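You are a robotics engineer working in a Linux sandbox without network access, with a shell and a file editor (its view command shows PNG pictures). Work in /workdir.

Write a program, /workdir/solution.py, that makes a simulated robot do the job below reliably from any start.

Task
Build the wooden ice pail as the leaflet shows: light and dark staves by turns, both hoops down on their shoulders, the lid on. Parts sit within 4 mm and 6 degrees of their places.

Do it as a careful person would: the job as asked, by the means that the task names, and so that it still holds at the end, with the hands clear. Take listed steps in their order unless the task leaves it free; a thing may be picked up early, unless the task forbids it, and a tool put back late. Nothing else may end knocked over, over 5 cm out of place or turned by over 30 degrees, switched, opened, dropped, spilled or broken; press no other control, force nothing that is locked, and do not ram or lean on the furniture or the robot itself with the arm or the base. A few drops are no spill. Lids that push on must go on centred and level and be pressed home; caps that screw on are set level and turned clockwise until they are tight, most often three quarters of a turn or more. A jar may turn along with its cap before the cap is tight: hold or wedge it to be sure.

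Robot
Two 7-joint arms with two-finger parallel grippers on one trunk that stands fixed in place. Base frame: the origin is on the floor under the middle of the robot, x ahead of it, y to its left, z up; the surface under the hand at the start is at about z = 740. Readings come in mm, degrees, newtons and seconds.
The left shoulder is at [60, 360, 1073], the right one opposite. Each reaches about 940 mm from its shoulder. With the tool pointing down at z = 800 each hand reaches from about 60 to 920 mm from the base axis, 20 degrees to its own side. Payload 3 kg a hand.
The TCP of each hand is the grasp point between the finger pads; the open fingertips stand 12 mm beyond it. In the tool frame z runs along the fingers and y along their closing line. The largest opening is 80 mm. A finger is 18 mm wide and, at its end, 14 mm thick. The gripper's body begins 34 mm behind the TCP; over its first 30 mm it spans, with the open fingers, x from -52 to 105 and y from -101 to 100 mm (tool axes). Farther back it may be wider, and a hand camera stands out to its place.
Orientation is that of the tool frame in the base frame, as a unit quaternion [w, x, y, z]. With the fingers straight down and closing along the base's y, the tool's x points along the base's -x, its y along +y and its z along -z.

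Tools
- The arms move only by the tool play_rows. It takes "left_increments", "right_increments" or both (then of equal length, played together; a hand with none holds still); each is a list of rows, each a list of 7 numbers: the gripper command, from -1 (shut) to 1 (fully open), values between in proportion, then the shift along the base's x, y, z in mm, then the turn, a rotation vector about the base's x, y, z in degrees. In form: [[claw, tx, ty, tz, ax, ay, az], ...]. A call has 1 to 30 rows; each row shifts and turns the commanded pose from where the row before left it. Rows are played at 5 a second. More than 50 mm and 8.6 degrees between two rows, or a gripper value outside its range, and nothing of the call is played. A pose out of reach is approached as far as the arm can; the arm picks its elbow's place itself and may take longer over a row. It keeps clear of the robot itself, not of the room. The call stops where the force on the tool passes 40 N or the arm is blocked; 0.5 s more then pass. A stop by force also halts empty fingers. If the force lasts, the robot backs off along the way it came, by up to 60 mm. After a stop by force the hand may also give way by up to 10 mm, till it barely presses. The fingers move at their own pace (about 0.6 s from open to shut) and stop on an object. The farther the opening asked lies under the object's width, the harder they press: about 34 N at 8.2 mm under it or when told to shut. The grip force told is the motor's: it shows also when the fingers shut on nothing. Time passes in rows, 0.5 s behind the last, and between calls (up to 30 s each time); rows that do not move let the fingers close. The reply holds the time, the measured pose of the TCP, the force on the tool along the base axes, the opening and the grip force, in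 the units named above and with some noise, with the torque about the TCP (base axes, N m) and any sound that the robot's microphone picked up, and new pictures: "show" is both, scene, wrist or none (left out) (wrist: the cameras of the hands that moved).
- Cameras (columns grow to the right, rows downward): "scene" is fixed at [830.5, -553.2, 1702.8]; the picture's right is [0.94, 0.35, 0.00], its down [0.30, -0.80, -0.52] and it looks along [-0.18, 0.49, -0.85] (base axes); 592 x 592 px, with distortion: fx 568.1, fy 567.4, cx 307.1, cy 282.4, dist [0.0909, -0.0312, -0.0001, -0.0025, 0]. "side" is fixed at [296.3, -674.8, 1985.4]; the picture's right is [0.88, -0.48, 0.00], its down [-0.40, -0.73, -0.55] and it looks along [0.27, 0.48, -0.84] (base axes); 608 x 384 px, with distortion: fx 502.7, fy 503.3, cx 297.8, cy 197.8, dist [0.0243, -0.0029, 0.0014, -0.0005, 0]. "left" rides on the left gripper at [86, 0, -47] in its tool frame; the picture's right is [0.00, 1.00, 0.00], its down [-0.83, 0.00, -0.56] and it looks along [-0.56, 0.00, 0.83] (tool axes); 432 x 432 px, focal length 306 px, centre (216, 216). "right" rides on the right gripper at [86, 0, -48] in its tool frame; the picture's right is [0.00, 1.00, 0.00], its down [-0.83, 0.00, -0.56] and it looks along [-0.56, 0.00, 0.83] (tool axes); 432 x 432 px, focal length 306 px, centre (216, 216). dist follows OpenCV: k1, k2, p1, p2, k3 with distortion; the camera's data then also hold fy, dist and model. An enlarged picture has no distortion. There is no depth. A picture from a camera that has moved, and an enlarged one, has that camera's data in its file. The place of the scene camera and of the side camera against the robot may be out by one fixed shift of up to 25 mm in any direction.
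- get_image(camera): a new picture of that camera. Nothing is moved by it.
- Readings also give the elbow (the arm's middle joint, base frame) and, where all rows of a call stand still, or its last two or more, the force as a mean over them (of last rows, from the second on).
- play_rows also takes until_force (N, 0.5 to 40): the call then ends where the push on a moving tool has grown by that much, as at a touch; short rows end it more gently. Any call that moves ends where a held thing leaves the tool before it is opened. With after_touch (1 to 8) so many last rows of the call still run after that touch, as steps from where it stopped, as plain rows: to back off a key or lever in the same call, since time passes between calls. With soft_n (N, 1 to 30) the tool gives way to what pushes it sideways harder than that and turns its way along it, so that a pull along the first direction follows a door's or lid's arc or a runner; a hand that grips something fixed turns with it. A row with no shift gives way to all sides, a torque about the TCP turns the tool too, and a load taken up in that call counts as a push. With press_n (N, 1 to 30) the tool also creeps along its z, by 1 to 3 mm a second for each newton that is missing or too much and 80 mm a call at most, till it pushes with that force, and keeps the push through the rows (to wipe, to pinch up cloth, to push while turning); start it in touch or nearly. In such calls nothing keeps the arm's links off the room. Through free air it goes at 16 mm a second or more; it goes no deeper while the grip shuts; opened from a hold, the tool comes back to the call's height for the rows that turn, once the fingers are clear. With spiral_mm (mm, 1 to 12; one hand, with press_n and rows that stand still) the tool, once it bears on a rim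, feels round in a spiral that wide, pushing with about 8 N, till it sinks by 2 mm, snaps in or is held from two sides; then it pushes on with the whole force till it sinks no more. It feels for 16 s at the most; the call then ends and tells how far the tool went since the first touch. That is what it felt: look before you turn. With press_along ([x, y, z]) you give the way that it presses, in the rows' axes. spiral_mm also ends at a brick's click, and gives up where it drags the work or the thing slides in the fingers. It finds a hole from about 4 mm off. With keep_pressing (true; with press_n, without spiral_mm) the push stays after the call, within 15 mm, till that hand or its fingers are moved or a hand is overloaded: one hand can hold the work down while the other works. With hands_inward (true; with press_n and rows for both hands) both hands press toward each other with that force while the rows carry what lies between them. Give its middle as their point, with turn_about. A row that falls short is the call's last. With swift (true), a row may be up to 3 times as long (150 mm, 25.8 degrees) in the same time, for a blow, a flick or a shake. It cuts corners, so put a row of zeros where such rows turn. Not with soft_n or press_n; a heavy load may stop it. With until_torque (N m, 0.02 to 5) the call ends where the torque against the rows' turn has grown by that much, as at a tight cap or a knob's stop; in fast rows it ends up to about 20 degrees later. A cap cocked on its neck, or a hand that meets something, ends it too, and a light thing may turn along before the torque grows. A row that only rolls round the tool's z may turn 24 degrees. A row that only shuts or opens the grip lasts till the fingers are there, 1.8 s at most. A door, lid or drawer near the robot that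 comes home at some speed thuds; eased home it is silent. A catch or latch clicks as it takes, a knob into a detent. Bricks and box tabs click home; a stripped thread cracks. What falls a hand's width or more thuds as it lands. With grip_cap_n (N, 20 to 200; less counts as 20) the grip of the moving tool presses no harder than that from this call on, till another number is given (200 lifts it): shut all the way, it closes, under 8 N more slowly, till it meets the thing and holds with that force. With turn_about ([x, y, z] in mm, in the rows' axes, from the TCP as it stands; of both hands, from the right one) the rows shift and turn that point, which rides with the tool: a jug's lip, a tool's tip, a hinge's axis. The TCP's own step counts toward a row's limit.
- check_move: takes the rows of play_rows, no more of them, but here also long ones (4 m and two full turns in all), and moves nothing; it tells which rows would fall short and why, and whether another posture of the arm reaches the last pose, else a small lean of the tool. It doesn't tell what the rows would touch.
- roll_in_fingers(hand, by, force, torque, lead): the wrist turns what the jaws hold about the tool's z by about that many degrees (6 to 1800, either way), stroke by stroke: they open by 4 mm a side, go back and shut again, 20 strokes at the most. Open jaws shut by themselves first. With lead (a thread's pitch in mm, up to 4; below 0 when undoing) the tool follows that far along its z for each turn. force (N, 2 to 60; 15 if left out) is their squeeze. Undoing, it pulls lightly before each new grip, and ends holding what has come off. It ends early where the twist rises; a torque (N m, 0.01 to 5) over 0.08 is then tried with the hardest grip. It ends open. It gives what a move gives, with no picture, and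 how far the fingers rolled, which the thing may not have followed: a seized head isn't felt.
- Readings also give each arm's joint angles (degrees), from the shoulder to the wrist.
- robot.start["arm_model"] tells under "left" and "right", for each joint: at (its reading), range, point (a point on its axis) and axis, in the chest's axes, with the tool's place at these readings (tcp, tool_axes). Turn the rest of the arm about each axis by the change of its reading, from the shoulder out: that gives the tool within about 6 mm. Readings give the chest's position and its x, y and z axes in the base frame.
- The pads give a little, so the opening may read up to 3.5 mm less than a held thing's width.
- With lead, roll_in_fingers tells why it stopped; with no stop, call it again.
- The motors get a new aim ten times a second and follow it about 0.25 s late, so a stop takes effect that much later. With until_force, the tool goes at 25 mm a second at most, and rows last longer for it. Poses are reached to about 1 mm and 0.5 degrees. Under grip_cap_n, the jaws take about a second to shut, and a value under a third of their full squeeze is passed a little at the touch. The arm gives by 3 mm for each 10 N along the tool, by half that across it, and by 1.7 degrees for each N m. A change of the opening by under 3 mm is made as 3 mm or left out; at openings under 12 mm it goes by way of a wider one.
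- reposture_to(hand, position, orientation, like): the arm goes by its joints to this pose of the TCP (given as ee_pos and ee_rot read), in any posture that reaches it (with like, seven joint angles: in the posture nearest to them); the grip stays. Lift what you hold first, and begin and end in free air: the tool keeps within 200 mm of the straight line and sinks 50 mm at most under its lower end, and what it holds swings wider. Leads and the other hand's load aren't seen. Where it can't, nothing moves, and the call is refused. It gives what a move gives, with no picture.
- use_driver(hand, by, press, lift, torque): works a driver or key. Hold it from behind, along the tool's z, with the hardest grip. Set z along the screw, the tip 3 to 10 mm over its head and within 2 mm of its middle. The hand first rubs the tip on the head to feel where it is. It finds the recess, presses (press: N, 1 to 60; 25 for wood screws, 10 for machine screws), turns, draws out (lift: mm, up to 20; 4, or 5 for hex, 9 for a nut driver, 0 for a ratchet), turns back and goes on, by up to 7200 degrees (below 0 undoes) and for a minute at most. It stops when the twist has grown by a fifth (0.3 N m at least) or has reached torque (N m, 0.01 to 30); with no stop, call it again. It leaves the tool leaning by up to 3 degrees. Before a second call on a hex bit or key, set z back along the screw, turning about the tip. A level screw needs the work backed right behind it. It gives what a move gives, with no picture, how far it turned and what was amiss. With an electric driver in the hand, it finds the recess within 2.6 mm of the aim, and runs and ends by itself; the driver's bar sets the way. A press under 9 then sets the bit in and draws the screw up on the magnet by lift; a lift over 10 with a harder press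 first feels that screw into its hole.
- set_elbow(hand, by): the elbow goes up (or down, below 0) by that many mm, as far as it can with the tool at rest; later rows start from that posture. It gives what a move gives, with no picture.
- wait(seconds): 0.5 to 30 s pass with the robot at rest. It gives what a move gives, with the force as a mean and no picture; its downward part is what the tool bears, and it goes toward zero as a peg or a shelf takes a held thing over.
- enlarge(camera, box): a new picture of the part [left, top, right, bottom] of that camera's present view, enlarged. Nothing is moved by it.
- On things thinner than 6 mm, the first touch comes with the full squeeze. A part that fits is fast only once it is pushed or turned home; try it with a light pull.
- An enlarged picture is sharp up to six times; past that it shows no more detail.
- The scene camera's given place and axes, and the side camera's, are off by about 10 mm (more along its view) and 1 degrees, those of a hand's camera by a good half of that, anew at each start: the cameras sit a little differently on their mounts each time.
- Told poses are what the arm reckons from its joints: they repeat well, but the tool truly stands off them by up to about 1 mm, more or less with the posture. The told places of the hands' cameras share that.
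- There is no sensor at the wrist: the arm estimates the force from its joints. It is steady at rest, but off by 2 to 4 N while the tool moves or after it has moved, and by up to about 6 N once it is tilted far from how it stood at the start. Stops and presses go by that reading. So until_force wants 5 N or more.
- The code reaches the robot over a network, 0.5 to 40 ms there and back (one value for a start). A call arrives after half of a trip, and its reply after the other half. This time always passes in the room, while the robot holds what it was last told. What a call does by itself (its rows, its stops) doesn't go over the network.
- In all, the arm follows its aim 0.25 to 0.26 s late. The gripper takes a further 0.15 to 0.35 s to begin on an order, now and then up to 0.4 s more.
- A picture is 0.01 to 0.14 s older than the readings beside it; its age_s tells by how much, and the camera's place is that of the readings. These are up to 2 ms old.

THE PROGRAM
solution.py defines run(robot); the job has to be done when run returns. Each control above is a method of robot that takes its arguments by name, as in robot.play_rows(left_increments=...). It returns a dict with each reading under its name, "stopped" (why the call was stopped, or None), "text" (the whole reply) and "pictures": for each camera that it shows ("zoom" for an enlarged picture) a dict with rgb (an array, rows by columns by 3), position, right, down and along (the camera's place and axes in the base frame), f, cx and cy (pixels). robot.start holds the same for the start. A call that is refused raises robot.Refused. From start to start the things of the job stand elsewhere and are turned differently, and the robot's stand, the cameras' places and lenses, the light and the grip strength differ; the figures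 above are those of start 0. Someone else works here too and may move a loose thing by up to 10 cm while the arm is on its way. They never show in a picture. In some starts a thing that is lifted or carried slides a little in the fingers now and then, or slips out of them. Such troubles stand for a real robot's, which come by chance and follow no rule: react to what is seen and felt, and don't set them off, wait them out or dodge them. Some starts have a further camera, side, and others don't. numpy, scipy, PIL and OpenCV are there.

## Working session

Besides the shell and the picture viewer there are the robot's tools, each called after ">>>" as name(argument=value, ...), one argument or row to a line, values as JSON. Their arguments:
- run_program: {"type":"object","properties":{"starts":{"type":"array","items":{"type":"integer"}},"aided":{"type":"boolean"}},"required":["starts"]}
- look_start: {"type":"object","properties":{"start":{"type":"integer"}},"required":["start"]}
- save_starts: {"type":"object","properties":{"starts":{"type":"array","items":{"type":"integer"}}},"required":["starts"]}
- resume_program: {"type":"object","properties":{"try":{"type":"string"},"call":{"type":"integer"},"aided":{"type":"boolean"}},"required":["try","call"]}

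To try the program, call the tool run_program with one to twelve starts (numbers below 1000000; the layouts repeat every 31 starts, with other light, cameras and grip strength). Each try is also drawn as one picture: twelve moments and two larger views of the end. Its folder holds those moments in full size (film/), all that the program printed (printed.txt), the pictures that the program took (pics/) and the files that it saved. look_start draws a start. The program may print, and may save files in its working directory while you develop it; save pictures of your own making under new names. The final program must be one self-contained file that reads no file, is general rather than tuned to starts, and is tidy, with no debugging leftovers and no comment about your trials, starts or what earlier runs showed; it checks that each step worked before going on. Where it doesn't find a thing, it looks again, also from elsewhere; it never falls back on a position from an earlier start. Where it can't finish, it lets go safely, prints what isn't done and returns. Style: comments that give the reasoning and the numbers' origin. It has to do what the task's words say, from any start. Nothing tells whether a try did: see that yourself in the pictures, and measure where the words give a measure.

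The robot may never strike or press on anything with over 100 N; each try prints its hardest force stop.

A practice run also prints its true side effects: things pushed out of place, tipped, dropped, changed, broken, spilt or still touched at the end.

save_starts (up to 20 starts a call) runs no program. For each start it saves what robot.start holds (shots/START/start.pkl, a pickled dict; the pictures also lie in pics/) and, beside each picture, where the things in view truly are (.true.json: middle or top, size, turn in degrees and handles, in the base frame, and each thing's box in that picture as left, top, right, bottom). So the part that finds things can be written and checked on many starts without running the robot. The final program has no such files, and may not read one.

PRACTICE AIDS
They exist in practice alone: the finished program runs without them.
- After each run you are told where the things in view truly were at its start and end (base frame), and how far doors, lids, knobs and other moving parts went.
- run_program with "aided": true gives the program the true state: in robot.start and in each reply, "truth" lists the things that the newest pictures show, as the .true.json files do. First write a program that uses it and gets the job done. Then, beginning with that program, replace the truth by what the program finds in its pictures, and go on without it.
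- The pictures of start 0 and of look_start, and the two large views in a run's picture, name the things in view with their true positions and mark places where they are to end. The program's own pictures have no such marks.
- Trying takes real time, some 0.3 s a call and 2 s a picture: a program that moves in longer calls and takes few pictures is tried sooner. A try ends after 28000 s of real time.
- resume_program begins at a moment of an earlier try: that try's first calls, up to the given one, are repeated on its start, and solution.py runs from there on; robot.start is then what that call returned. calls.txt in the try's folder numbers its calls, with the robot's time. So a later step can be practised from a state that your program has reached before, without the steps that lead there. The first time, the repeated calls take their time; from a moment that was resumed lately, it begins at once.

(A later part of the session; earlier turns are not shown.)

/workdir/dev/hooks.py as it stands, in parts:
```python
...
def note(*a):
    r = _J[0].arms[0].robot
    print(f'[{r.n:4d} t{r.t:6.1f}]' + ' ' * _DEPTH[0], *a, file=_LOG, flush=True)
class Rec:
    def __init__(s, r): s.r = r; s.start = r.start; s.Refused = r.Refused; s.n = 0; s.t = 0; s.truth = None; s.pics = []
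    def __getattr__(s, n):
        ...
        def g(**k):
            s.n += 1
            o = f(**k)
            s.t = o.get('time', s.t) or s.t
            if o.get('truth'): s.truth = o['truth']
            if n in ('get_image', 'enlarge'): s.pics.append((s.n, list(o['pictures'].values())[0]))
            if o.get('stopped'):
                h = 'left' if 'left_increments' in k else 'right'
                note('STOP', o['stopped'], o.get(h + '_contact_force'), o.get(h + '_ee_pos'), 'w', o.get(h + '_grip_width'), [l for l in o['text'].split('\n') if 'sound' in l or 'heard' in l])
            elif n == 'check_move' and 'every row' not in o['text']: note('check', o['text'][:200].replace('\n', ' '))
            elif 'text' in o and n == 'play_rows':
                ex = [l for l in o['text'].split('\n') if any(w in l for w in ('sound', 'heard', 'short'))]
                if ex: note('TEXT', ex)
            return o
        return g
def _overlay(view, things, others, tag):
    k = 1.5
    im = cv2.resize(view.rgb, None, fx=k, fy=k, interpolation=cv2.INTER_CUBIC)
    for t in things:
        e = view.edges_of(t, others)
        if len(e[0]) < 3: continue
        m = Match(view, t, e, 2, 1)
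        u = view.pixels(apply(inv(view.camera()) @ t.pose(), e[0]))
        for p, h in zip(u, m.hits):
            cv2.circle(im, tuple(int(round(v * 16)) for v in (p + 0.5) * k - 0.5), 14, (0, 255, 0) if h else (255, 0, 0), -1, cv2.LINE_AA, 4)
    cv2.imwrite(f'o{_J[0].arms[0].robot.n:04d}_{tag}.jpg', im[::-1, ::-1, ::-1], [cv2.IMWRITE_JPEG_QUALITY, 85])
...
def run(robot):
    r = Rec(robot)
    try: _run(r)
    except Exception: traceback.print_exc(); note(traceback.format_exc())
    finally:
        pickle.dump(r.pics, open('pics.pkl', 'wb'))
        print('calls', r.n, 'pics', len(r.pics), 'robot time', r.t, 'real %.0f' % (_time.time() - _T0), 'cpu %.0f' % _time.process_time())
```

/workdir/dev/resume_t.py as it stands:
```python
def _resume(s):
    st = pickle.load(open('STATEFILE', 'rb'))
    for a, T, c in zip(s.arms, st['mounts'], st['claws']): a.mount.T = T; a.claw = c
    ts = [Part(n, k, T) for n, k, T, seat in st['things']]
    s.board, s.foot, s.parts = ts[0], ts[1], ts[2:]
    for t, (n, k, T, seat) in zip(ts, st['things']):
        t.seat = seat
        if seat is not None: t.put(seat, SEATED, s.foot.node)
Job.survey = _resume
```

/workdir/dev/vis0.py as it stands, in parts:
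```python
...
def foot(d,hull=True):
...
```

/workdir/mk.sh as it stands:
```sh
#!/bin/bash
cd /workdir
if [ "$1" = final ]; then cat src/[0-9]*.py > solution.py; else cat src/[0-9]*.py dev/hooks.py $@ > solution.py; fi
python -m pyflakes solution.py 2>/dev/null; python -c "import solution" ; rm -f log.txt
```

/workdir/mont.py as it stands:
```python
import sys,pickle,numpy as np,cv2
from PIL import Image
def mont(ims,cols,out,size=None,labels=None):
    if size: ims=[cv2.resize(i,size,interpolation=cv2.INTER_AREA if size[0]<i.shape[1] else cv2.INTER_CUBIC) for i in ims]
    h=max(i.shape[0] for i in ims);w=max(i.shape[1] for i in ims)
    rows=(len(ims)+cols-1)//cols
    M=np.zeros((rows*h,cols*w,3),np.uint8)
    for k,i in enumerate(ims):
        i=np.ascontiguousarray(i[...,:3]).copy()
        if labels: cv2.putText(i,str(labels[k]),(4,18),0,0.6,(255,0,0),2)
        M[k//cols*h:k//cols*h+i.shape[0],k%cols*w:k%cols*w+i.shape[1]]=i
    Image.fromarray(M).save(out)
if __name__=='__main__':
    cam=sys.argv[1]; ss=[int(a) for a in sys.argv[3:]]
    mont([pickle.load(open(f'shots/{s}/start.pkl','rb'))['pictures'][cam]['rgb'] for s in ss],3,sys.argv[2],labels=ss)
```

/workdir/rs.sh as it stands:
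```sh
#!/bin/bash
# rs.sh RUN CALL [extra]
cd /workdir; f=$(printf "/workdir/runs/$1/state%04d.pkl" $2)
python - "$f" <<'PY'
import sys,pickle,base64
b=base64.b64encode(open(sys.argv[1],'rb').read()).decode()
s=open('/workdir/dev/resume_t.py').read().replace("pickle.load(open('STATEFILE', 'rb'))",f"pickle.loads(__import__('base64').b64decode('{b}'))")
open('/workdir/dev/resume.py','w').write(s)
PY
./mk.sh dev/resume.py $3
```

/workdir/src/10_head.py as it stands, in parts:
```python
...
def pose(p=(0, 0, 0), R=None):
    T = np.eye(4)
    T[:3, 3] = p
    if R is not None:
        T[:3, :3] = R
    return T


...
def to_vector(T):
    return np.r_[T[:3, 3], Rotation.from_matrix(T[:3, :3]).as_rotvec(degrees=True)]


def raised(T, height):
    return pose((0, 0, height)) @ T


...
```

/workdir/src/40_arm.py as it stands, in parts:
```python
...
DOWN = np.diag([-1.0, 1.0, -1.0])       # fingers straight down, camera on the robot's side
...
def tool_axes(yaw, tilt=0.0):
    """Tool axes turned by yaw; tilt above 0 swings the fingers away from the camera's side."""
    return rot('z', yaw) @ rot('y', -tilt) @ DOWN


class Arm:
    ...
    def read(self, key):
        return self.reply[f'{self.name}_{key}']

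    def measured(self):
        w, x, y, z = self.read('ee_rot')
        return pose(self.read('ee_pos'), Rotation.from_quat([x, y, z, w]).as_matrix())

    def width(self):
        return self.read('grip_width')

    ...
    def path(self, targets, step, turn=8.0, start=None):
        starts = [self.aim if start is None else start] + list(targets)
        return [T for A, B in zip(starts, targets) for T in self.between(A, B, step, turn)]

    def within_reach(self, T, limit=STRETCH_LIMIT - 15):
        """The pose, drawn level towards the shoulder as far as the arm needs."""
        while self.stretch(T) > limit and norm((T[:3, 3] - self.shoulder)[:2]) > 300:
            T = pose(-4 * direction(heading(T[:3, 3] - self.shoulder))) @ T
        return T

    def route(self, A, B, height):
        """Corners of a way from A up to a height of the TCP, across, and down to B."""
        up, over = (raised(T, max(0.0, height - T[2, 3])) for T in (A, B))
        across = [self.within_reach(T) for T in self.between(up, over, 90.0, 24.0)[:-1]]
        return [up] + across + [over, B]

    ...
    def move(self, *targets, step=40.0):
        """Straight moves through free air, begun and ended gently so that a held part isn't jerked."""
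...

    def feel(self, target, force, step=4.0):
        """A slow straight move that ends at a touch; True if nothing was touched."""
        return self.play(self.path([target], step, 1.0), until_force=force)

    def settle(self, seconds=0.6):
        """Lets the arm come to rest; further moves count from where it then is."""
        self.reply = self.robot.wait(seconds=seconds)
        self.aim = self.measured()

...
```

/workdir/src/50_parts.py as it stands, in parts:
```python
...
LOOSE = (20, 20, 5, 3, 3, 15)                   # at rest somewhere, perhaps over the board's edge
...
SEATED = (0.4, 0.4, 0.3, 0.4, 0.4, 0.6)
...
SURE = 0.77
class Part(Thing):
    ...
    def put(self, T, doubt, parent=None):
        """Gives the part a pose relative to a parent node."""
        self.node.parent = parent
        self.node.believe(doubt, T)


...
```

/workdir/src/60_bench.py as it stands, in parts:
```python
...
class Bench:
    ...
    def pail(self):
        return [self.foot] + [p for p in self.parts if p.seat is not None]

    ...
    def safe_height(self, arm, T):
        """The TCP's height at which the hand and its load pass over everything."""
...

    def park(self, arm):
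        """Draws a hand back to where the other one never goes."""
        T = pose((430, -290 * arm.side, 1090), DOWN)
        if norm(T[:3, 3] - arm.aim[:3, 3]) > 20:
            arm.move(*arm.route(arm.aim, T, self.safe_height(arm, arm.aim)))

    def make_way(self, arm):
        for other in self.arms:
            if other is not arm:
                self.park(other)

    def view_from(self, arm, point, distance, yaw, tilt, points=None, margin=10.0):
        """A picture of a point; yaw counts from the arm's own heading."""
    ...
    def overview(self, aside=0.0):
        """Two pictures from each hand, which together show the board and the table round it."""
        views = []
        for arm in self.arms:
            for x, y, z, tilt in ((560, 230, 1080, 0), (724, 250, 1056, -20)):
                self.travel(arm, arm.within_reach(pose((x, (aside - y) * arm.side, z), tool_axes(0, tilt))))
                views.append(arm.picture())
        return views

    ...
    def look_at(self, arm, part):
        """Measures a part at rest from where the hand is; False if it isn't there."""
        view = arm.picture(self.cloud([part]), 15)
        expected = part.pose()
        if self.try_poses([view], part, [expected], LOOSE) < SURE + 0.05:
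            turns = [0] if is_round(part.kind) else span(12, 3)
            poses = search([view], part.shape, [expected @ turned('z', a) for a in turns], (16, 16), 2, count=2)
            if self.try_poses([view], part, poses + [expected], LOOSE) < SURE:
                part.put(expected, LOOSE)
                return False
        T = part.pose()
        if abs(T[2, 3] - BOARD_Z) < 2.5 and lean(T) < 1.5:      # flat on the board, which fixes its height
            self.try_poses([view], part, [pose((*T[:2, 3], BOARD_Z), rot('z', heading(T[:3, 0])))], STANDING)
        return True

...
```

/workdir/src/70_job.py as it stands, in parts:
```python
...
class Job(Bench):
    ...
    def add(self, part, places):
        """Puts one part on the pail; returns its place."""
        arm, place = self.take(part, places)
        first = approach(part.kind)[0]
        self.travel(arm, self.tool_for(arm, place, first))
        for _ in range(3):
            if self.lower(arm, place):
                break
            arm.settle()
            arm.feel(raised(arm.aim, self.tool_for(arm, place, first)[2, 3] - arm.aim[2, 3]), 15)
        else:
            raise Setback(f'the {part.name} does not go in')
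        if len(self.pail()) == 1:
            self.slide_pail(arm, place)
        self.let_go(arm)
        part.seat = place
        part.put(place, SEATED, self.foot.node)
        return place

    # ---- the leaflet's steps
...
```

```bash
cd /workdir/runs/009_start0; cat > /workdir/m.py <<'EOF'
import sys,glob; sys.path.insert(0,'/workdir')
from mont import *
run=sys.argv[1]; cols=int(sys.argv[2]); sz=int(sys.argv[3])
fs=[(glob.glob(f'/workdir/runs/{run}*/o{int(n):04d}_*.jpg') or glob.glob(f'/workdir/runs/{run}*/pics/{int(n):03d}_*.png'))[0] if n.isdigit() else glob.glob(f'/workdir/runs/{run}*/{n}*')[0] for n in sys.argv[4:]]
mont([np.array(Image.open(f).convert('RGB')) for f in fs],cols,'/workdir/v/a.png',size=(sz,sz),labels=sys.argv[4:])
EOF
python /workdir/m.py 009 3 432 6 9 88 102 111 126; grep ' cmp ' log.txt | cut -c1-230 | tail -22
```

```text
[  20 t 235.7]   cmp (6, 0, 120.0) err [ 0.07  2.67  0.86  0.55 -0.26 -0.88] inhand [ 0.19 -0.25 -0.63  0.2  -0.45  0.55] foot [731.16 -22.91  10.29] [0.87, 0.85] F [-0.1, 1.4, 1.4]
[  23 t 237.8]   cmp (6, 0, 120.0) err [-0.29 -0.12 -0.19  0.    0.19  0.23] inhand [ 0.15 -0.22 -0.6   0.17 -0.46  0.47] foot [731.17 -22.88  10.26] [0.88, 0.88] F [-0.6, 1.3, 1.0]
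[  26 t 244.3]   cmp (6, 0, 24) err [-0.61 -0.75 -0.01  0.04  0.21  0.31] inhand [ 0.2  -0.15 -0.65  0.14 -0.46  0.39] foot [731.64 -22.94  10.27] [0.92, 0.86] F [0.1, 1.1, 1.0]
[  29 t 246.4]   cmp (0, 0, 24) err [-0.08 -0.99 -0.15 -0.19 -0.01  0.16] inhand [ 0.9  -0.09 -1.18 -0.29 -0.65  0.16] foot [731.36 -22.75  10.24] [0.89, 0.83] F [-0.3, 1.1, 0.5]
[  32 t 248.3]   cmp (0, 0, 24) err [-0.35  0.52 -0.14  0.17  0.09  0.55] inhand [ 0.62  0.01 -0.9  -0.42 -0.5  -0.25] foot [731.49 -22.85  10.28] [0.9, 0.83] F [-1.0, 0.0, -0.2]
[  35 t 250.3]   cmp (0, 0, 24) err [-0.25 -0.51 -0.31 -0.34  0.11 -0.31] inhand [ 0.66 -0.   -0.92 -0.52 -0.52 -0.23] foot [731.24 -22.89  10.27] [0.9, 0.83] F [0.0, 1.7, -0.1]
[  40 t 255.6]   cmp (0, 0, 0) err [-0.33  0.5   0.2   0.17  0.12  0.32] inhand [ 0.3  -0.   -0.63 -0.71 -0.41 -0.23] foot [731.61 -22.72  10.12] [0.87, 0.91] F [0.5, 1.2, 3.3]
[  63 t 287.5]   cmp (6, 0, 120.0) err [ 0.17  0.83  0.03  0.18  0.17 -0.02] inhand [-0.33 -0.03  0.35  0.09  0.15 -0.39] foot [731.21 -23.3   10.43] [0.89, 0.87] F [-0.4, 1.1, 0.2]
[  66 t 294.2]   cmp (6, 0, 24) err [-0.43  0.01  1.39 -0.3   0.22 -0.23] inhand [ 0.06 -0.05  0.12  0.27  0.12 -0.36] foot [731.5  -23.8   10.59] [0.92, 0.9] F [-0.4, 1.7, 1.0]
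[  69 t 296.1]   cmp (6, 0, 24) err [ 0.18  0.94  0.24  0.23 -0.15 -0.24] inhand [ 0.15 -0.04  0.08  0.3   0.1  -0.33] foot [731.36 -23.84  10.55] [0.9, 0.88] F [-0.2, 1.5, 1.3]
[  72 t 298.2]   cmp (0, 0, 24) err [-0.37  0.38 -0.63  0.08  0.19  0.5 ] inhand [ 0.23 -0.01  0.05  0.12  0.13 -0.48] foot [731.46 -23.65  10.52] [0.88, 0.88] F [-0.2, 1.4, 0.2]
[  75 t 300.3]   cmp (0, 0, 24) err [ 0.32 -0.54  0.1  -0.22 -0.08  0.12] inhand [ 0.27 -0.01  0.02  0.2   0.08 -0.5 ] foot [731.37 -23.5   10.51] [0.92, 0.88] F [1.2, 0.6, 0.5]
[  80 t 305.6]   cmp (0, 0, 0) err [ 0.12 -0.93  0.37 -0.22 -0.08  0.23] inhand [ 0.33  0.01 -0.02  0.17  0.02 -0.63] foot [731.34 -23.5   10.54] [0.81, 0.81, 0.76, 0.73, 0.93] F [0.5, 1.3, 4.7]
[ 102 t 332.8]   cmp (6, 0, 120.0) err [-0.64  0.12  0.33  0.03  0.05  0.86] inhand [-0.42  0.13 -0.09 -0.16 -0.07 -0.62] foot [731.42 -22.96  10.4 ] [0.9, 0.85] F [-1.0, 0.3, 0.9]
[ 105 t 339.5]   cmp (6, 0, 24) err [-0.36 -0.13 -1.24 -0.54 -0.04  0.03] inhand [-1.06  0.06  0.01 -0.04  0.5  -0.15] foot [731.23 -23.06  10.25] [0.84, 0.84, 0.82, 0.72, 0.89] F [-0.4, 1.1, 1.7]
[ 108 t 341.8]   cmp (6, 0, 24) err [-0.27  0.34 -0.04  0.72  0.06 -0.06] inhand [-0.48  0.06 -0.1  -0.01 -0.07 -0.12] foot [731.28 -23.09  10.31] [0.86, 0.89] F [-1.1, 0.6, 0.9]
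[ 111 t 343.9]   cmp (0, 0, 24) err [0.37 0.2  0.25 0.09 0.09 0.28] inhand [-0.62  0.07 -0.06 -0.14 -0.13 -0.33] foot [731.3  -23.11  10.19] [0.89, 0.89] F [-1.3, 1.4, 0.2]
[ 114 t 345.8]   cmp (0, 0, 24) err [-0.54  0.89  0.05  0.18  0.12 -0.21] inhand [-0.54  0.08 -0.01 -0.18 -0.23 -0.35] foot [731.3  -23.04  10.2 ] [0.86, 0.89] F [-0.9, 1.7, 1.2]
[ 117 t 347.7]   cmp (0, 0, 24) err [-0.61  0.88 -0.08  0.07  0.15 -0.17] inhand [-0.71  0.08  0.1  -0.23 -0.13 -0.39] foot [731.3  -23.05  10.19] [0.87, 0.9] F [-1.0, 1.7, 1.3]
[ 120 t 349.6]   cmp (0, 0, 24) err [ 0.25 -0.78 -0.49 -0.33 -0.17  0.47] inhand [-1.04  0.07  0.36 -0.29  0.01 -0.4 ] foot [731.55 -23.17  10.09] [0.89, 0.9] F [-2.3, 1.8, 0.9]
[ 126 t 355.7]   cmp (0, 0, 0) err [-0.08 -0.07  0.64  0.75  0.14 -0.1 ] inhand [ 0.32  0.25 -0.81 -0.2  -0.81 -0.38] foot [731.17 -23.16  10.09] [0.9, 0.9] F [-1.0, 1.1, 0.5]
```

View /workdir/v/a.png

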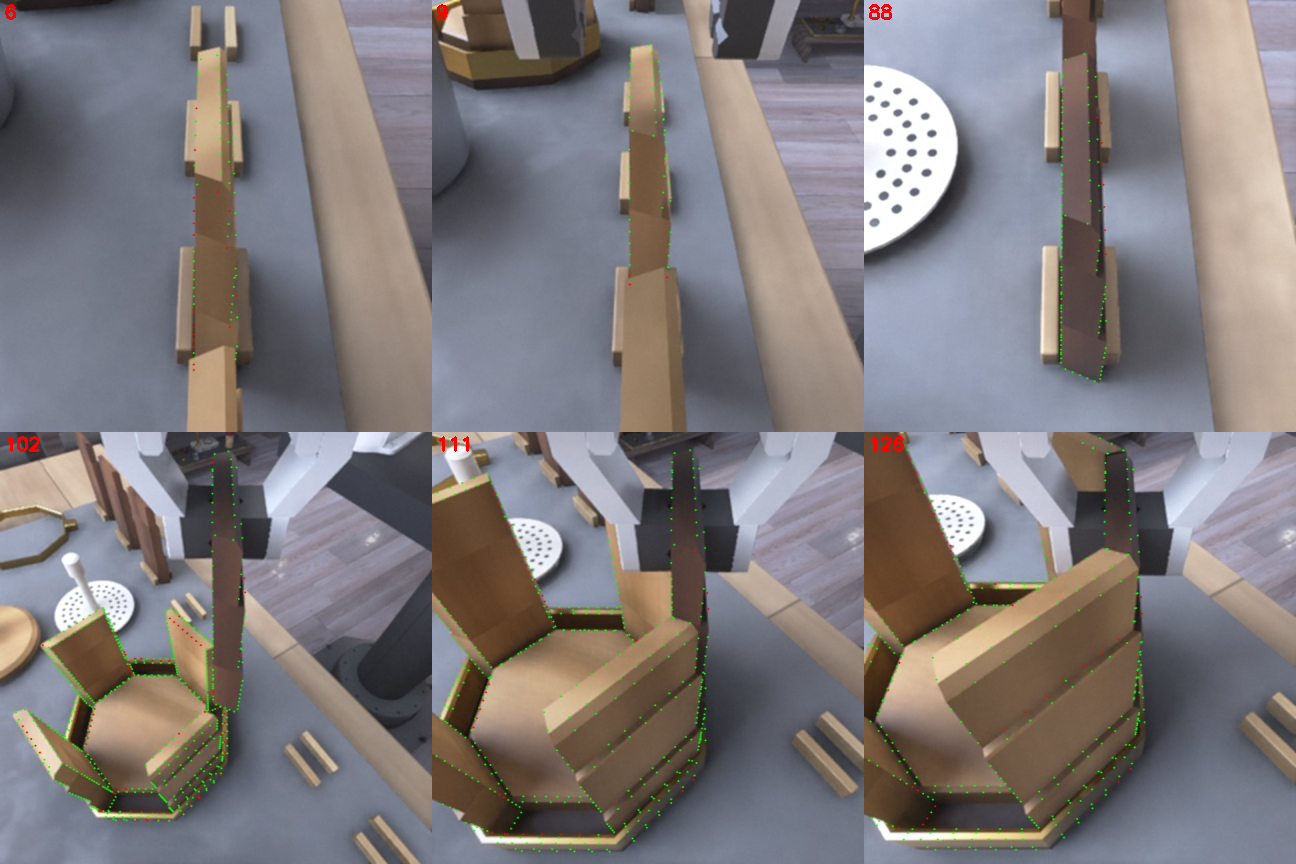

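```bash
cd /workdir; python - <<'EOF'
s=open('src/60_bench.py').read()
a=s.index("    def park(self, arm):")
b=s.index("    def make_way(self")
s=s[:a]+'''    def park(self, arm):
        """Draws a hand back to where the other one doesn't go, and into its natural posture:
        left to itself the elbow wanders outwards with every turn of the wrist."""
        T = pose((470, -290 * arm.side, 1080), DOWN)
        if norm(T[:3, 3] - arm.aim[:3, 3]) > 20:
            # A move by the joints may sink 50 mm on its way.
            high = raised(arm.aim, max(0.0, self.safe_height(arm, arm.aim) + 60 - arm.aim[2, 3]))
            arm.move(raised(arm.aim, max(0.0, high[2, 3] - 60 - arm.aim[2, 3])), arm.within_reach(high))
            if not arm.reposture(T, (10, -22, 0, 142, 0, 60, 10)):
                arm.move(*arm.route(arm.aim, T, high[2, 3]))

'''+s[b:]
open('src/60_bench.py','w').write(s)
s=open('src/40_arm.py').read()
s=s.replace('''    def feel(self''','''    def reposture(self, T, joints):
        """Goes to a pose by the joints, in the posture nearest to the one given; False if refused."""
        x, y, z, w = Rotation.from_matrix(T[:3, :3]).as_quat()
        try:
            self.reply = self.robot.reposture_to(hand=self.name, position=T[:3, 3].tolist(),
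                                                 orientation=[w, x, y, z], like=list(joints))
        except self.robot.Refused:
            return False
        self.aim = self.measured()
        return not self.reply['stopped']

    def feel(self''')
open('src/40_arm.py','w').write(s)
s=open('src/70_job.py').read()
s=s.replace('''        part.put(place, SEATED, self.foot.node)
        return place
''','''        part.put(place, SEATED, self.foot.node)
        self.park(arm)
''')
s=s.replace("Puts one part on the pail; returns its place.","Puts one part on the pail.")
s=s.replace('''        for arm in self.arms:
            self.park(arm)


def run''','''

def run''')
open('src/70_job.py','w').write(s)
s=open('dev/hooks.py').read()
s=s.replace('''            if o.get('truth')''','''            if 'left_elbow' in o: s.elbow = max(s.elbow, o['left_elbow'][1]); s.relbow = min(s.relbow, o['right_elbow'][1])
            if o.get('truth')''').replace("s.truth = None; s.pics = []","s.truth = None; s.pics = []; s.elbow = 0; s.relbow = 0")
s=s.replace("'cpu %.0f' % _time.process_time())","'cpu %.0f' % _time.process_time(), 'elbows', r.elbow, r.relbow)")
s=s.replace("'w', o.get(h + '_grip_width'),","'w', o.get(h + '_grip_width'), 'elbow', o.get(h + '_elbow'), o.get(h + '_joint angles'),")
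s=s.replace("            o = f(**k)\n","""            try: o = f(**k)
            except s.Refused as e: note('REFUSED', n, str(e)[:300]); raise
""")
open('dev/hooks.py','w').write(s)
EOF
./mk.sh
```

```text
(no output)
```

>>> run_program(
  starts=[0],
)

```text
start 0: the program ran to its end; ended at 328 s after 243 calls; force stops 0; side effects: none; picture: runs/011_start0/film.png
truly, at the start (base frame, mm): pail foot middle [770.0, -28.0, 764.0], turned -90.0 degrees; light stave middle [625.0, 77.0, 804.0], turned -90.0 degrees; dark stave middle [624.0, -133.0, 804.0], turned -90.0 degrees; light stave middle [625.0, 160.0, 804.0], turned -90.0 degrees; dark stave middle [624.0, -216.0, 804.0], turned -90.0 degrees; light stave middle [625.0, 243.0, 804.0], turned -90.0 degrees; dark stave middle [624.0, -299.0, 804.0], turned -90.0 degrees; light stave middle [625.0, 326.0, 804.0], turned -90.0 degrees; dark stave middle [624.0, -382.0, 804.0], turned -90.0 degrees; black hoop middle [794.0, 369.0, 757.0], turned 37.0 degrees; brass hoop middle [754.0, -393.0, 755.0], turned 165.0 degrees; steel liner middle [779.0, 141.0, 801.0], turned 82.0 degrees; drain plate middle [718.0, -193.0, 793.0], turned -90.0 degrees; pail lid middle [836.0, -210.0, 770.0], turned -177.0 degrees; door lever middle [389.0, 622.0, 1021.0], turned to -0.0 degrees (shut 0.0, open 40.0); grey work board middle [740.0, -28.0, 750.0], turned -90.0 degrees
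truly, at the end (base frame, mm): pail foot middle [733.0, -20.0, 764.0], turned -80.0 degrees; light stave middle [675.0, -31.0, 814.0], turned -80.0 degrees; dark stave middle [624.0, -133.0, 804.0], turned -90.0 degrees; light stave middle [723.0, 38.0, 814.0], turned -170.0 degrees; dark stave middle [624.0, -216.0, 804.0], turned -90.0 degrees; light stave middle [743.0, -78.0, 814.0], turned 11.0 degrees; dark stave middle [624.0, -299.0, 804.0], turned -90.0 degrees; light stave middle [791.0, -11.0, 814.0], turned 100.0 degrees; dark stave middle [624.0, -382.0, 804.0], turned -90.0 degrees; black hoop middle [794.0, 369.0, 757.0], turned 37.0 degrees; brass hoop middle [754.0, -393.0, 755.0], turned 165.0 degrees; steel liner middle [779.0, 141.0, 801.0], turned 82.0 degrees; drain plate middle [718.0, -193.0, 793.0], turned -90.0 degrees; pail lid middle [836.0, -210.0, 770.0], turned -177.0 degrees; grey work board middle [740.0, -28.0, 750.0], turned -90.0 degrees; ice pail leaflet middle [1069.0, -88.0, 873.0], turned -98.0 degrees
truly, parts that move: door lever turns from 0 (shut) to 40 (open) degrees: -0 at the start, -0 to -0 on the way, -0 at the end
Not finished: the dark stave is not where it was
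calls 243 pics 58 robot time 328.2 real 303 cpu 25 elbows 369.1 -368.0
```

```bash
cd /workdir/runs/011_start0; grep -v ' cmp ' log.txt | cut -c1-250 | tail -12; python /workdir/m.py 011 2 500 243 pics/243
```

```text
[ 188 t 254.4]  lower True
[ 193 t 263.3] === add light stave
[ 195 t 263.3]   plan light stave left cost 30.0 slot 0 yaw 90>-80 tilt 15 stretch 486 699
[ 199 t 269.5]   look light stave True [630.72 325.26 749.12   0.05   0.01 179.88] [0.92, 0.93]
[ 202 t 273.4]   look light stave True [630.86 325.37 749.     0.05  -0.   179.84] [0.92, 0.92]
[ 209 t 282.8]  took light stave w 8.0 f 33.8 inhand [-1.08  0.06 -0.32 -0.01 -0.14  0.01] [0.92] F [-1.2, 1.2, 0.0]
[ 230 t 308.6]  lower True
[ 235 t 317.7] === add dark stave
[ 236 t 317.7]   plan dark stave left cost 0.7 slot 135 yaw -90>-125 tilt 0 stretch 664 630
[ 240 t 323.7]   look dark stave True [ 630.15 -134.87  749.11   -0.01    0.01 -179.91] [0.77, 0.87, 0.5, 0.77, 0.94]
[ 243 t 328.2]   look dark stave False [ 630.15 -134.87  749.11   -0.01    0.01 -179.91] [0.76, 0.76, 0.44, 0.76]
[ 243 t 328.2]   SETBACK in take the dark stave is not where it wasTraceback (most recent call last):
  File "/workdir/m.py", line 4, in <module>
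    fs=[(glob.glob(f'/workdir/runs/{run}*/o{int(n):04d}_*.jpg') or glob.glob(f'/workdir/runs/{run}*/pics/{int(n):03d}_*.png'))[0] if n.isdigit() else glob.glob(f'/workdir/runs/{run}*/{n}*')[0] for n in sys.argv[4:]]
                                                                                                                                                      ~~~~~~~~~~~~~~~~~~~~~~~~~~~~~~~~~~~~~~~^^^
IndexError: list index out of range
```

View /workdir/v/a.png

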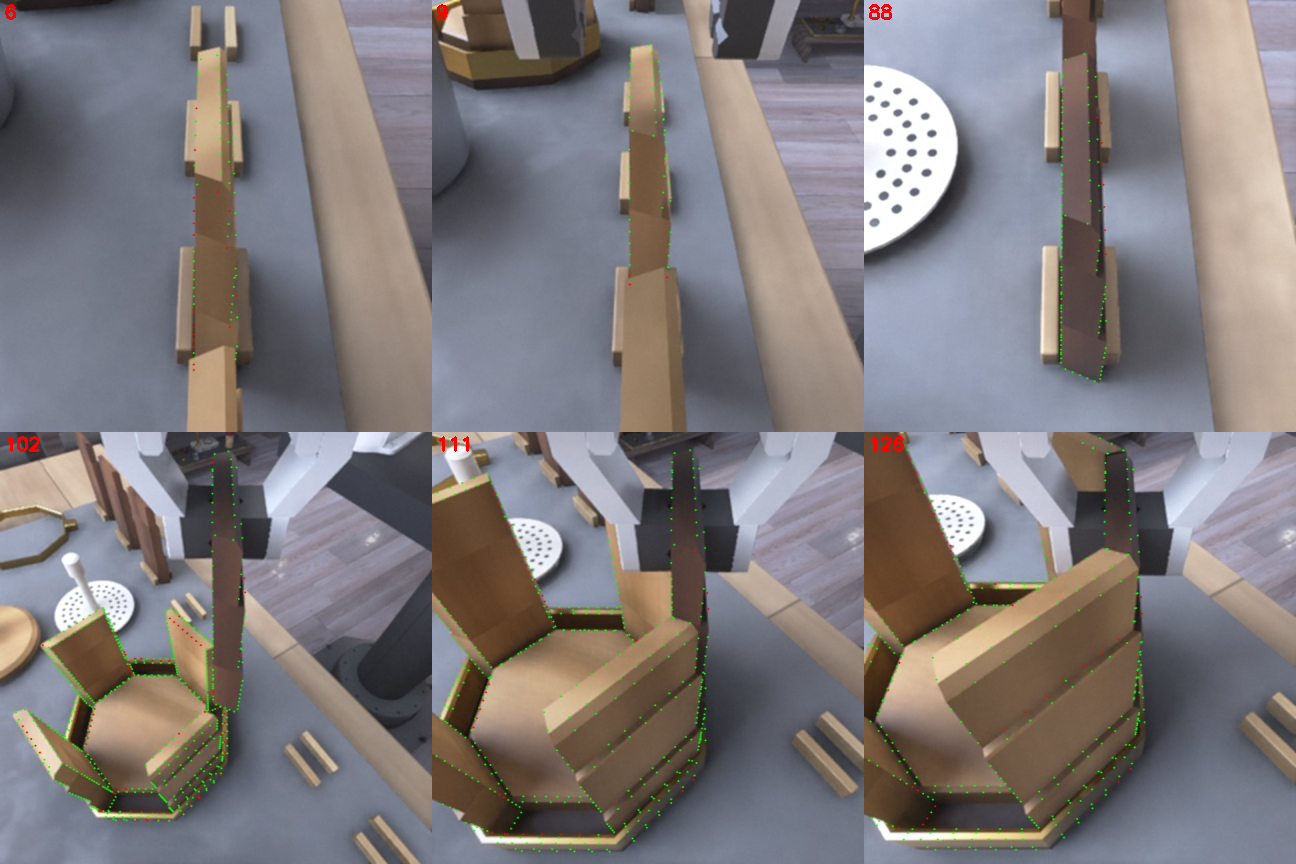

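```bash
cd /workdir; python - <<'EOF'
s=open('dev/hooks.py').read()
s=s.replace('''def _overlay(view, things, others, tag):
''','''_CASES = []
def _overlay(view, things, others, tag):
    j = _J[0]; r = j.arms[0].robot; arm = [a for a in j.arms if a.mount is view.mount][0]
    _CASES.append(dict(n=r.n, tag=tag, pic=len(r.pics) - 1, mount=view.mount.T.copy(), arm=arm.name, width=arm.width(), subject=j.things().index(things[0]),
                       things=[(t.name, t.kind, t.pose().copy(), t.seat) for t in j.things()]))
''')
s=s.replace("pickle.dump(r.pics, open('pics.pkl', 'wb'))","pickle.dump(r.pics, open('pics.pkl', 'wb')); pickle.dump(_CASES, open('cases.pkl', 'wb'))")
open('dev/hooks.py','w').write(s)
s=open('src/60_bench.py').read()
s=s.replace("poses + [expected], LOOSE) < SURE:","poses + [expected], LOOSE) < SURE - 0.12:")
open('src/60_bench.py','w').write(s)
EOF
./rs.sh 011_start0 235; df -h /workdir | tail -1; du -sh runs
```

```text
/dev/vda        252G  1.8G   80G   3% /
241M	runs
```

>>> resume_program(
  try="011_start0",
  call=235,
)

```text
start 0: the program ran to its end; ended at 442 s after 105 calls; force stops 0; side effects: pail stave1 is still touched; picture: runs/012_start0/film.png
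truly, at the start (base frame, mm): pail foot middle [770.0, -28.0, 764.0], turned -90.0 degrees; light stave middle [625.0, 77.0, 804.0], turned -90.0 degrees; dark stave middle [624.0, -133.0, 804.0], turned -90.0 degrees; light stave middle [625.0, 160.0, 804.0], turned -90.0 degrees; dark stave middle [624.0, -216.0, 804.0], turned -90.0 degrees; light stave middle [625.0, 243.0, 804.0], turned -90.0 degrees; dark stave middle [624.0, -299.0, 804.0], turned -90.0 degrees; light stave middle [625.0, 326.0, 804.0], turned -90.0 degrees; dark stave middle [624.0, -382.0, 804.0], turned -90.0 degrees; black hoop middle [794.0, 369.0, 757.0], turned 37.0 degrees; brass hoop middle [754.0, -393.0, 755.0], turned 165.0 degrees; steel liner middle [779.0, 141.0, 801.0], turned 82.0 degrees; drain plate middle [718.0, -193.0, 793.0], turned -90.0 degrees; pail lid middle [836.0, -210.0, 770.0], turned -177.0 degrees; door lever middle [389.0, 622.0, 1021.0], turned to -0.0 degrees (shut 0.0, open 40.0); grey work board middle [740.0, -28.0, 750.0], turned -90.0 degrees
truly, at the end (base frame, mm): pail foot middle [726.0, -35.0, 764.0], turned -67.0 degrees; light stave middle [673.0, -60.0, 814.0], turned -66.0 degrees; dark stave middle [670.0, -13.0, 836.0], turned -115.0 degrees; light stave middle [703.0, 19.0, 814.0], turned -158.0 degrees; dark stave middle [624.0, -216.0, 804.0], turned -90.0 degrees; light stave middle [749.0, -89.0, 814.0], turned 24.0 degrees; dark stave middle [624.0, -299.0, 804.0], turned -90.0 degrees; light stave middle [780.0, -13.0, 814.0], turned 113.0 degrees; dark stave middle [624.0, -382.0, 804.0], turned -90.0 degrees; black hoop middle [794.0, 369.0, 757.0], turned 37.0 degrees; brass hoop middle [754.0, -393.0, 755.0], turned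 165.0 degrees; steel liner middle [779.0, 141.0, 801.0], turned 82.0 degrees; drain plate middle [718.0, -193.0, 793.0], turned -90.0 degrees; pail lid middle [836.0, -210.0, 770.0], turned -177.0 degrees; grey work board middle [740.0, -28.0, 750.0], turned -90.0 degrees; ice pail leaflet middle [1069.0, -88.0, 873.0], turned -98.0 degrees
truly, parts that move: door lever turns from 0 (shut) to 40 (open) degrees: -0 at the start, -0 to -0 on the way, -0 at the end
Not finished: the dark stave is not seen in the fingers
calls 105 pics 29 robot time 441.6 real 397 cpu 10 elbows 285.9 -365.9
```

```bash
cd /workdir/runs/012_start0; cut -c1-250 log.txt | head -60
```

```text
[   0 t   0.0] === add dark stave
[   1 t   0.0]   plan dark stave left cost 0.7 slot 135 yaw -90>-125 tilt 0 stretch 664 630
[   5 t 323.7]   look dark stave True [ 630.94 -133.91  753.34    0.7    -1.09 -179.79] [0.7, 0.76, 0.22, 0.7]
[   8 t 327.7]   look dark stave True [ 631.49 -134.43  752.39    1.     -1.6  -179.48] [0.84]
[  15 t 337.2]  took dark stave w 7.5 f 34.1 inhand [-2.16 -0.13  3.45 -0.99  1.34 -0.01] [0.93] F [-0.9, 2.3, 0.7]
[  19 t 341.1]   cmp (6, 0, 120.0) err [-0.45  0.54  0.35 -0.22 -0.15  0.16] inhand [-2.11 -0.04  3.42 -1.08  1.45  0.01] foot [732.25 -21.81   9.97] [0.88, 0.84] F [-0.3, 0.7, 0.8]
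[  22 t 347.9]   cmp (6, 0, 24) err [-1.82  0.22 -0.25  0.66  0.29 -0.02] inhand [-1.04  0.09  2.45 -1.3   0.72 -0.21] foot [732.29 -21.96   9.98] [0.8, 0.79, 0.8, 0.82, 0.9] F [-0.8, 0.9, 0.6]
[  25 t 350.1]   cmp (6, 0, 24) err [ 1.1   0.65  0.86  0.89 -0.19 -0.53] inhand [ 0.1   0.    1.17 -1.23  0.21  0.33] foot [732.22 -22.12   9.97] [0.83, 0.85, 0.72, 0.81, 0.86] F [0.0, 1.5, 1.5]
[  28 t 352.5]   cmp (6, 0, 24) err [-1.56 -4.28 -0.49 -2.47  0.66 -0.13] inhand [ 0.2   0.05  2.13 -1.6   2.39  0.34] foot [732.37 -21.82   9.91] [0.81, 0.79, 0.84, 0.84, 0.88] F [-1.0, 0.4, 0.5]
[  31 t 355.1]   cmp (6, 0, 24) err [ 1.22  4.06 -0.26  2.14 -0.64  0.75] inhand [-0.22  0.19  2.25 -1.29  0.36 -0.12] foot [732.27 -21.92  10.  ] [0.84, 0.85, 0.82, 0.82, 0.87] F [-2.3, 1.1, 1.1]
[  35 t 358.6]   cmp (0, 0, 24) err [-1.1   0.37 -1.18 -1.16  0.45 -0.21] inhand [-2.35 -0.01  3.7  -1.4   1.36 -0.1 ] foot [732.31 -21.78   9.95] [0.86, 0.89] F [-1.7, 0.2, 0.7]
[  38 t 360.8]   cmp (0, 0, 24) err [ 0.2  -0.8   0.45 -0.09 -0.18  0.02] inhand [-1.7   0.16  3.2  -1.62  1.49 -0.42] foot [732.22 -22.03   9.96] [0.87, 0.9] F [-1.0, 2.0, 0.8]
[  41 t 362.7]   cmp (0, 0, 24) err [-0.43 -2.01  0.59 -0.41  0.14 -0.33] inhand [-0.8   0.12  2.67 -1.55  2.1  -0.07] foot [732.16 -22.1    9.97] [0.81, 0.84, 0.84, 0.78, 0.9] F [-1.3, 1.6, 0.5]
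[  44 t 364.9]   cmp (0, 0, 24) err [-0.11 -0.59  0.23  0.04  0.05  0.3 ] inhand [-0.08  0.24  2.35 -1.79  1.89 -0.2 ] foot [732.36 -21.92   9.97] [0.89, 0.9] F [-1.8, 2.5, 1.2]
[  50 t 371.0]   cmp (0, 0, 0) err [-1.13 -6.75 -2.95 -4.14  0.63  0.17] inhand [-0.91 -0.02  6.5  -2.13  5.89 -0.24] foot [732.06 -22.3   10.16] [0.85, 0.87, 0.8, 0.81, 0.88] F [0.7, 1.9, 4.2]
[  50 t 371.0]  lower False
[  56 t 382.3]   cmp (6, 0, 120.0) err [ 0.92  8.46  2.66  3.84 -0.64 -0.25] inhand [-2.42  0.01  3.55 -1.48  1.96 -0.26] foot [731.97 -22.3   10.34] [0.73, 0.91, 0.91, 0.84, 0.85] F [-1.3, 1.2, 1.3]
[  59 t 385.4]   cmp (6, 0, 120.0) err [ 0.74 -0.17  0.06  0.23 -0.23 -0.5 ] inhand [-2.15 -0.03  3.43 -1.36  1.88 -0.03] foot [731.98 -22.36  10.41] [0.91, 0.86] F [-1.3, 1.0, 0.8]
[  62 t 392.2]   cmp (6, 0, 24) err [ 0.73 -0.06  0.89  0.38 -0.14  0.31] inhand [-1.96  0.11  3.36 -1.4   1.73 -0.26] foot [731.85 -22.38  10.34] [0.86, 0.89] F [-0.8, 1.6, 0.8]
[  65 t 394.3]   cmp (0, 0, 24) err [-0.99 -0.18  0.31 -0.09  0.21 -0.21] inhand [-2.19  0.05  3.49 -1.4   1.75 -0.2 ] foot [731.76 -22.14  10.31] [0.77, 0.76, 0.64, 0.69, 0.9] F [-1.2, 0.4, 1.0]
[  68 t 396.6]   cmp (0, 0, 24) err [-1.56 -8.    2.54 -3.22  1.22 -0.1 ] inhand [ 0.31  0.21  1.41 -2.44  4.88  0.18] foot [731.74 -22.3   10.31] [0.77, 0.82, 0.84, 0.66, 0.91] F [-2.1, 0.3, -0.3]
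[  71 t 399.4]   cmp (0, 0, 24) err [ -0.93 -10.95   0.79  -4.99   0.3   -0.41] inhand [-0.87  0.4   0.37 -3.1   9.68 -1.  ] foot [730.69 -23.75  11.68] [0.76, 0.76, 0.74, 0.83, 0.89] F [-0.7, 4.5, 1.5]
[  74 t 402.6]   cmp (0, 0, 24) err [-0.33 -8.61  0.16 -0.47  0.16 -4.49] inhand [-1.97  0.25  0.47 -2.95 10.24 -0.76] foot [728.71 -28.65  15.73] [0.74, 0.7, 0.64, 0.55, 0.63, 0.81] F [-1.3, 2.8, 0.8]
[  76 t 406.9]   STOP stopped in row 7 (left hand): the force on the tool changed by as much as was asked; the commanded pose now lies on the row's line, as far along as the tool got [0.9, 2.7, 1.4] [682.7, 1.3, 881.1] w 7.4 elbow [331.8, 278.1, 1235
[  79 t 409.1]   cmp (0, 0, 0) err [-0.24 -8.06 20.77 -0.75 -0.13 -4.24] inhand [-2.83  0.2   0.87 -2.23 10.73 -0.19] foot [727.   -32.8   19.38] [0.71, 0.64, 0.55, 0.63, 0.66, 0.81] F [1.8, 2.1, 1.3]
[  79 t 409.1]  lower False
[  84 t 419.0]   cmp (6, 0, 120.0) err [ 3.35 14.18 -1.73  7.8  -1.59 -0.59] inhand [-2.19 -0.14  3.66 -1.32  3.43  0.15] foot [726.77 -32.32  19.7 ] [0.66, 0.93, 0.85, 0.93, 0.87] F [-0.9, -0.5, 0.7]
[  87 t 422.9]   cmp (6, 0, 120.0) err [ 0.57 -0.24  0.04 -0.2  -0.03  0.49] inhand [-2.32 -0.04  3.57 -1.37  3.6  -0.13] foot [726.85 -32.2   19.67] [0.86, 0.86] F [-1.3, 1.6, -0.3]
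[  90 t 429.7]   cmp (6, 0, 24) err [ 0.3  -0.8   1.23 -0.08  0.05  0.22] inhand [-1.88  0.15  3.36 -1.4   3.46 -0.39] foot [726.65 -32.7   19.68] [0.83, 0.82, 0.83, 0.79, 0.88] F [-1.5, 0.8, 1.4]
[  93 t 431.9]   cmp (6, 0, 24) err [-0.4   0.14 -0.43  0.02  0.07  0.11] inhand [-1.84  0.09  3.34 -1.4   3.36 -0.31] foot [726.91 -32.52  19.73] [0.87, 0.87] F [-0.5, 0.8, 0.7]
[  96 t 434.0]   cmp (0, 0, 24) err [-1.   -4.25  1.92 -1.13  0.41 -0.55] inhand [ 0.86  0.27  1.74 -1.75  4.5  -0.05] foot [726.82 -32.44  19.63] [0.83, 0.79, 0.89, 0.76, 0.89] F [-2.1, 0.3, -0.3]
[  99 t 436.4]   cmp (0, 0, 24) err [-0.69 -2.99  0.22  0.32  0.39 -0.12] inhand [ 2.97  0.38  0.94 -2.16  4.04 -0.02] foot [726.88 -32.83  19.69] [0.83, 0.79, 0.83, 0.78, 0.87] F [-1.0, 3.7, 1.0]
[ 102 t 438.8]   cmp (0, 0, 24) err [-1.   -6.53  0.38 -3.31  0.68 -0.04] inhand [ 1.17  0.38  0.77 -2.89  7.51 -0.52] foot [726.16 -33.68  20.61] [0.72, 0.73, 0.72, 0.77, 0.88] F [-0.2, 5.0, 0.6]
[ 105 t 441.6]    SETBACK in compare the dark stave is not seen in the fingers
```

```bash
cd /workdir; cat > dev/x.py <<'EOF'
def run(robot):
    j=Job(Rec(robot)); a=j.arms[0]
    j.park(j.arms[1])
    T=pose((700,60,930),tool_axes(-70,12)); a.move(T); a.settle()
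    def show(tag): print(tag,to_vector(a.measured()@inv(pose(R=T[:3,:3])))-np.r_[T[:3,3],0,0,0],a.read('joint angles'))
    def row(d,n=1):
        a.reply=robot.play_rows(left_increments=[[1]+[v/n for v in d]]*n)
    show('arrive')
    for k in range(3): a.reply=robot.wait(seconds=1.0); show('wait')
    for ax,step in((0,.2),(0,-.2),(1,.2),(1,-.2)):
        for k in range(6):
            d=[0]*6; d[ax]=step; row(d); a.reply=robot.wait(seconds=0.5); show(f'ax{ax} {step*(k+1):.1f}')
    for k in range(4):
        row([0,0,6,0,0,0],2); row([0,0,-6,0,0,0],4); a.reply=robot.wait(seconds=0.5); show('updown')
    for k in range(8):
        row([0,0,-4,0,0,0],2); show(f'down {4*k+4}')
EOF
./mk.sh dev/x.py
```

```text
(no output)
```

>>> run_program(
  starts=[0],
)

```text
start 0: the program ran to its end; ended at 72 s after 74 calls; force stops 0; side effects: none; picture: runs/013_start0/film.png
truly, at the start (base frame, mm): pail foot middle [770.0, -28.0, 764.0], turned -90.0 degrees; light stave middle [625.0, 77.0, 804.0], turned -90.0 degrees; dark stave middle [624.0, -133.0, 804.0], turned -90.0 degrees; light stave middle [625.0, 160.0, 804.0], turned -90.0 degrees; dark stave middle [624.0, -216.0, 804.0], turned -90.0 degrees; light stave middle [625.0, 243.0, 804.0], turned -90.0 degrees; dark stave middle [624.0, -299.0, 804.0], turned -90.0 degrees; light stave middle [625.0, 326.0, 804.0], turned -90.0 degrees; dark stave middle [624.0, -382.0, 804.0], turned -90.0 degrees; black hoop middle [794.0, 369.0, 757.0], turned 37.0 degrees; brass hoop middle [754.0, -393.0, 755.0], turned 165.0 degrees; steel liner middle [779.0, 141.0, 801.0], turned 82.0 degrees; drain plate middle [718.0, -193.0, 793.0], turned -90.0 degrees; pail lid middle [836.0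, -210.0, 770.0], turned -177.0 degrees; door lever middle [389.0, 622.0, 1021.0], turned to -0.0 degrees (shut 0.0, open 40.0); grey work board middle [740.0, -28.0, 750.0], turned -90.0 degrees
truly, at the end (base frame, mm): pail foot middle [770.0, -28.0, 764.0], turned -90.0 degrees; light stave middle [625.0, 77.0, 804.0], turned -90.0 degrees; dark stave middle [624.0, -133.0, 804.0], turned -90.0 degrees; light stave middle [625.0, 160.0, 804.0], turned -90.0 degrees; dark stave middle [624.0, -216.0, 804.0], turned -90.0 degrees; light stave middle [625.0, 243.0, 804.0], turned -90.0 degrees; dark stave middle [624.0, -299.0, 804.0], turned -90.0 degrees; light stave middle [625.0, 326.0, 804.0], turned -90.0 degrees; dark stave middle [624.0, -382.0, 804.0], turned -90.0 degrees; black hoop middle [794.0, 369.0, 757.0], turned 37.0 degrees; brass hoop middle [754.0, -393.0, 755.0], turned 165.0 degrees; steel liner middle [779.0, 141.0, 801.0], turned 82.0 degrees; drain plate middle [718.0, -193.0, 793.0], turned -90.0 degrees; pail lid middle [836.0, -210.0, 770.0], turned -177.0 degrees; grey work board middle [740.0, -28.0, 750.0], turned -90.0 degrees; ice pail leaflet middle [1069.0, -88.0, 873.0], turned -98.0 degrees
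truly, parts that move: door lever turns from 0 (shut) to 40 (open) degrees: -0 at the start, -0 to -0 on the way, -0 at the end
4, 17.0, 96.3, -0.8, 43.3, -46.7]
ax0 -0.6 [0.   0.4  0.1  0.13 0.   0.07] [9.0, 33.4, 17.0, 96.3, -0.8, 43.3, -46.7]
ax0 -0.8 [0.   0.4  0.1  0.13 0.   0.07] [9.0, 33.4, 17.0, 96.3, -0.8, 43.3, -46.7]
ax0 -1.0 [0.   0.4  0.1  0.13 0.   0.07] [9.0, 33.4, 17.0, 96.3, -0.8, 43.3, -46.7]
ax0 -1.2 [0.   0.4  0.1  0.13 0.   0.07] [9.0, 33.4, 17.0, 96.3, -0.8, 43.3, -46.7]
ax1 0.2 [0.   0.4  0.1  0.13 0.   0.07] [9.0, 33.4, 17.0, 96.3, -0.8, 43.3, -46.7]
ax1 0.4 [0.   0.4  0.1  0.13 0.   0.07] [9.0, 33.4, 17.0, 96.3, -0.8, 43.3, -46.7]
ax1 0.6 [0.   0.4  0.1  0.13 0.   0.07] [9.0, 33.4, 17.0, 96.3, -0.8, 43.3, -46.7]
ax1 0.8 [-0.2   1.4   0.1   0.13  0.    0.07] [8.9, 33.3, 17.0, 96.5, -0.8, 43.2, -46.7]
ax1 1.0 [-0.2   1.4   0.1   0.13  0.    0.07] [8.9, 33.3, 17.0, 96.5, -0.8, 43.2, -46.7]
ax1 1.2 [-0.2   1.4   0.1   0.13  0.    0.07] [8.9, 33.3, 17.0, 96.5, -0.8, 43.2, -46.7]
ax1 -0.2 [-0.2   1.4   0.1   0.13  0.    0.07] [8.9, 33.3, 17.0, 96.5, -0.8, 43.2, -46.7]
ax1 -0.4 [-0.2   1.4   0.1   0.13  0.    0.07] [8.9, 33.3, 17.0, 96.5, -0.8, 43.2, -46.7]
ax1 -0.6 [-0.2   1.4   0.1   0.13  0.    0.07] [8.9, 33.3, 17.0, 96.5, -0.8, 43.2, -46.7]
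ax1 -0.8 [0.1  0.3  0.1  0.03 0.07 0.06] [9.0, 33.4, 17.0, 96.3, -0.8, 43.3, -46.7]
ax1 -1.0 [0.1  0.3  0.2  0.03 0.07 0.06] [9.0, 33.4, 17.0, 96.3, -0.8, 43.3, -46.7]
ax1 -1.2 [0.1  0.3  0.2  0.03 0.07 0.06] [9.0, 33.4, 17.0, 96.3, -0.8, 43.3, -46.7]
updown [-0.3   0.3   0.1   0.13  0.    0.07] [9.0, 33.4, 17.0, 96.4, -0.8, 43.2, -46.6]
updown [-0.4   0.4   0.1   0.03  0.07  0.06] [8.9, 33.4, 17.0, 96.4, -0.8, 43.2, -46.6]
updown [-0.2   0.3   0.5   0.13  0.    0.07] [8.9, 33.4, 17.0, 96.4, -0.9, 43.3, -46.6]
updown [0.   0.1  0.   0.13 0.   0.07] [8.9, 33.5, 17.0, 96.3, -0.9, 43.2, -46.6]
down 4 [-0.1   0.5  -3.9   0.13  0.    0.07] [9.0, 33.8, 17.0, 96.4, -1.0, 42.9, -46.6]
down 8 [-0.7   0.3  -8.2   0.19  0.1   0.06] [9.0, 34.1, 17.0, 96.7, -1.0, 42.4, -46.6]
down 12 [ -0.7    0.4  -12.     0.13   0.     0.07] [9.0, 34.4, 16.9, 96.7, -1.1, 42.0, -46.7]
down 16 [ -0.5    0.4  -15.9    0.13   0.     0.07] [9.1, 34.7, 16.8, 96.8, -1.2, 41.6, -46.7]
down 20 [ -0.3    0.6  -19.7    0.13   0.     0.07] [9.1, 35.1, 16.8, 96.8, -1.2, 41.2, -46.7]
down 24 [ -0.2    0.7  -23.8    0.13   0.     0.07] [9.2, 35.5, 16.7, 96.8, -1.3, 40.8, -46.7]
down 28 [ -0.4    0.9  -27.9    0.13   0.     0.07] [9.2, 35.8, 16.7, 96.9, -1.4, 40.4, -46.7]
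down 32 [ -0.3    0.4  -32.1    0.13   0.     0.07] [9.3, 36.2, 16.6, 97.0, -1.5, 39.9, -46.7]
```

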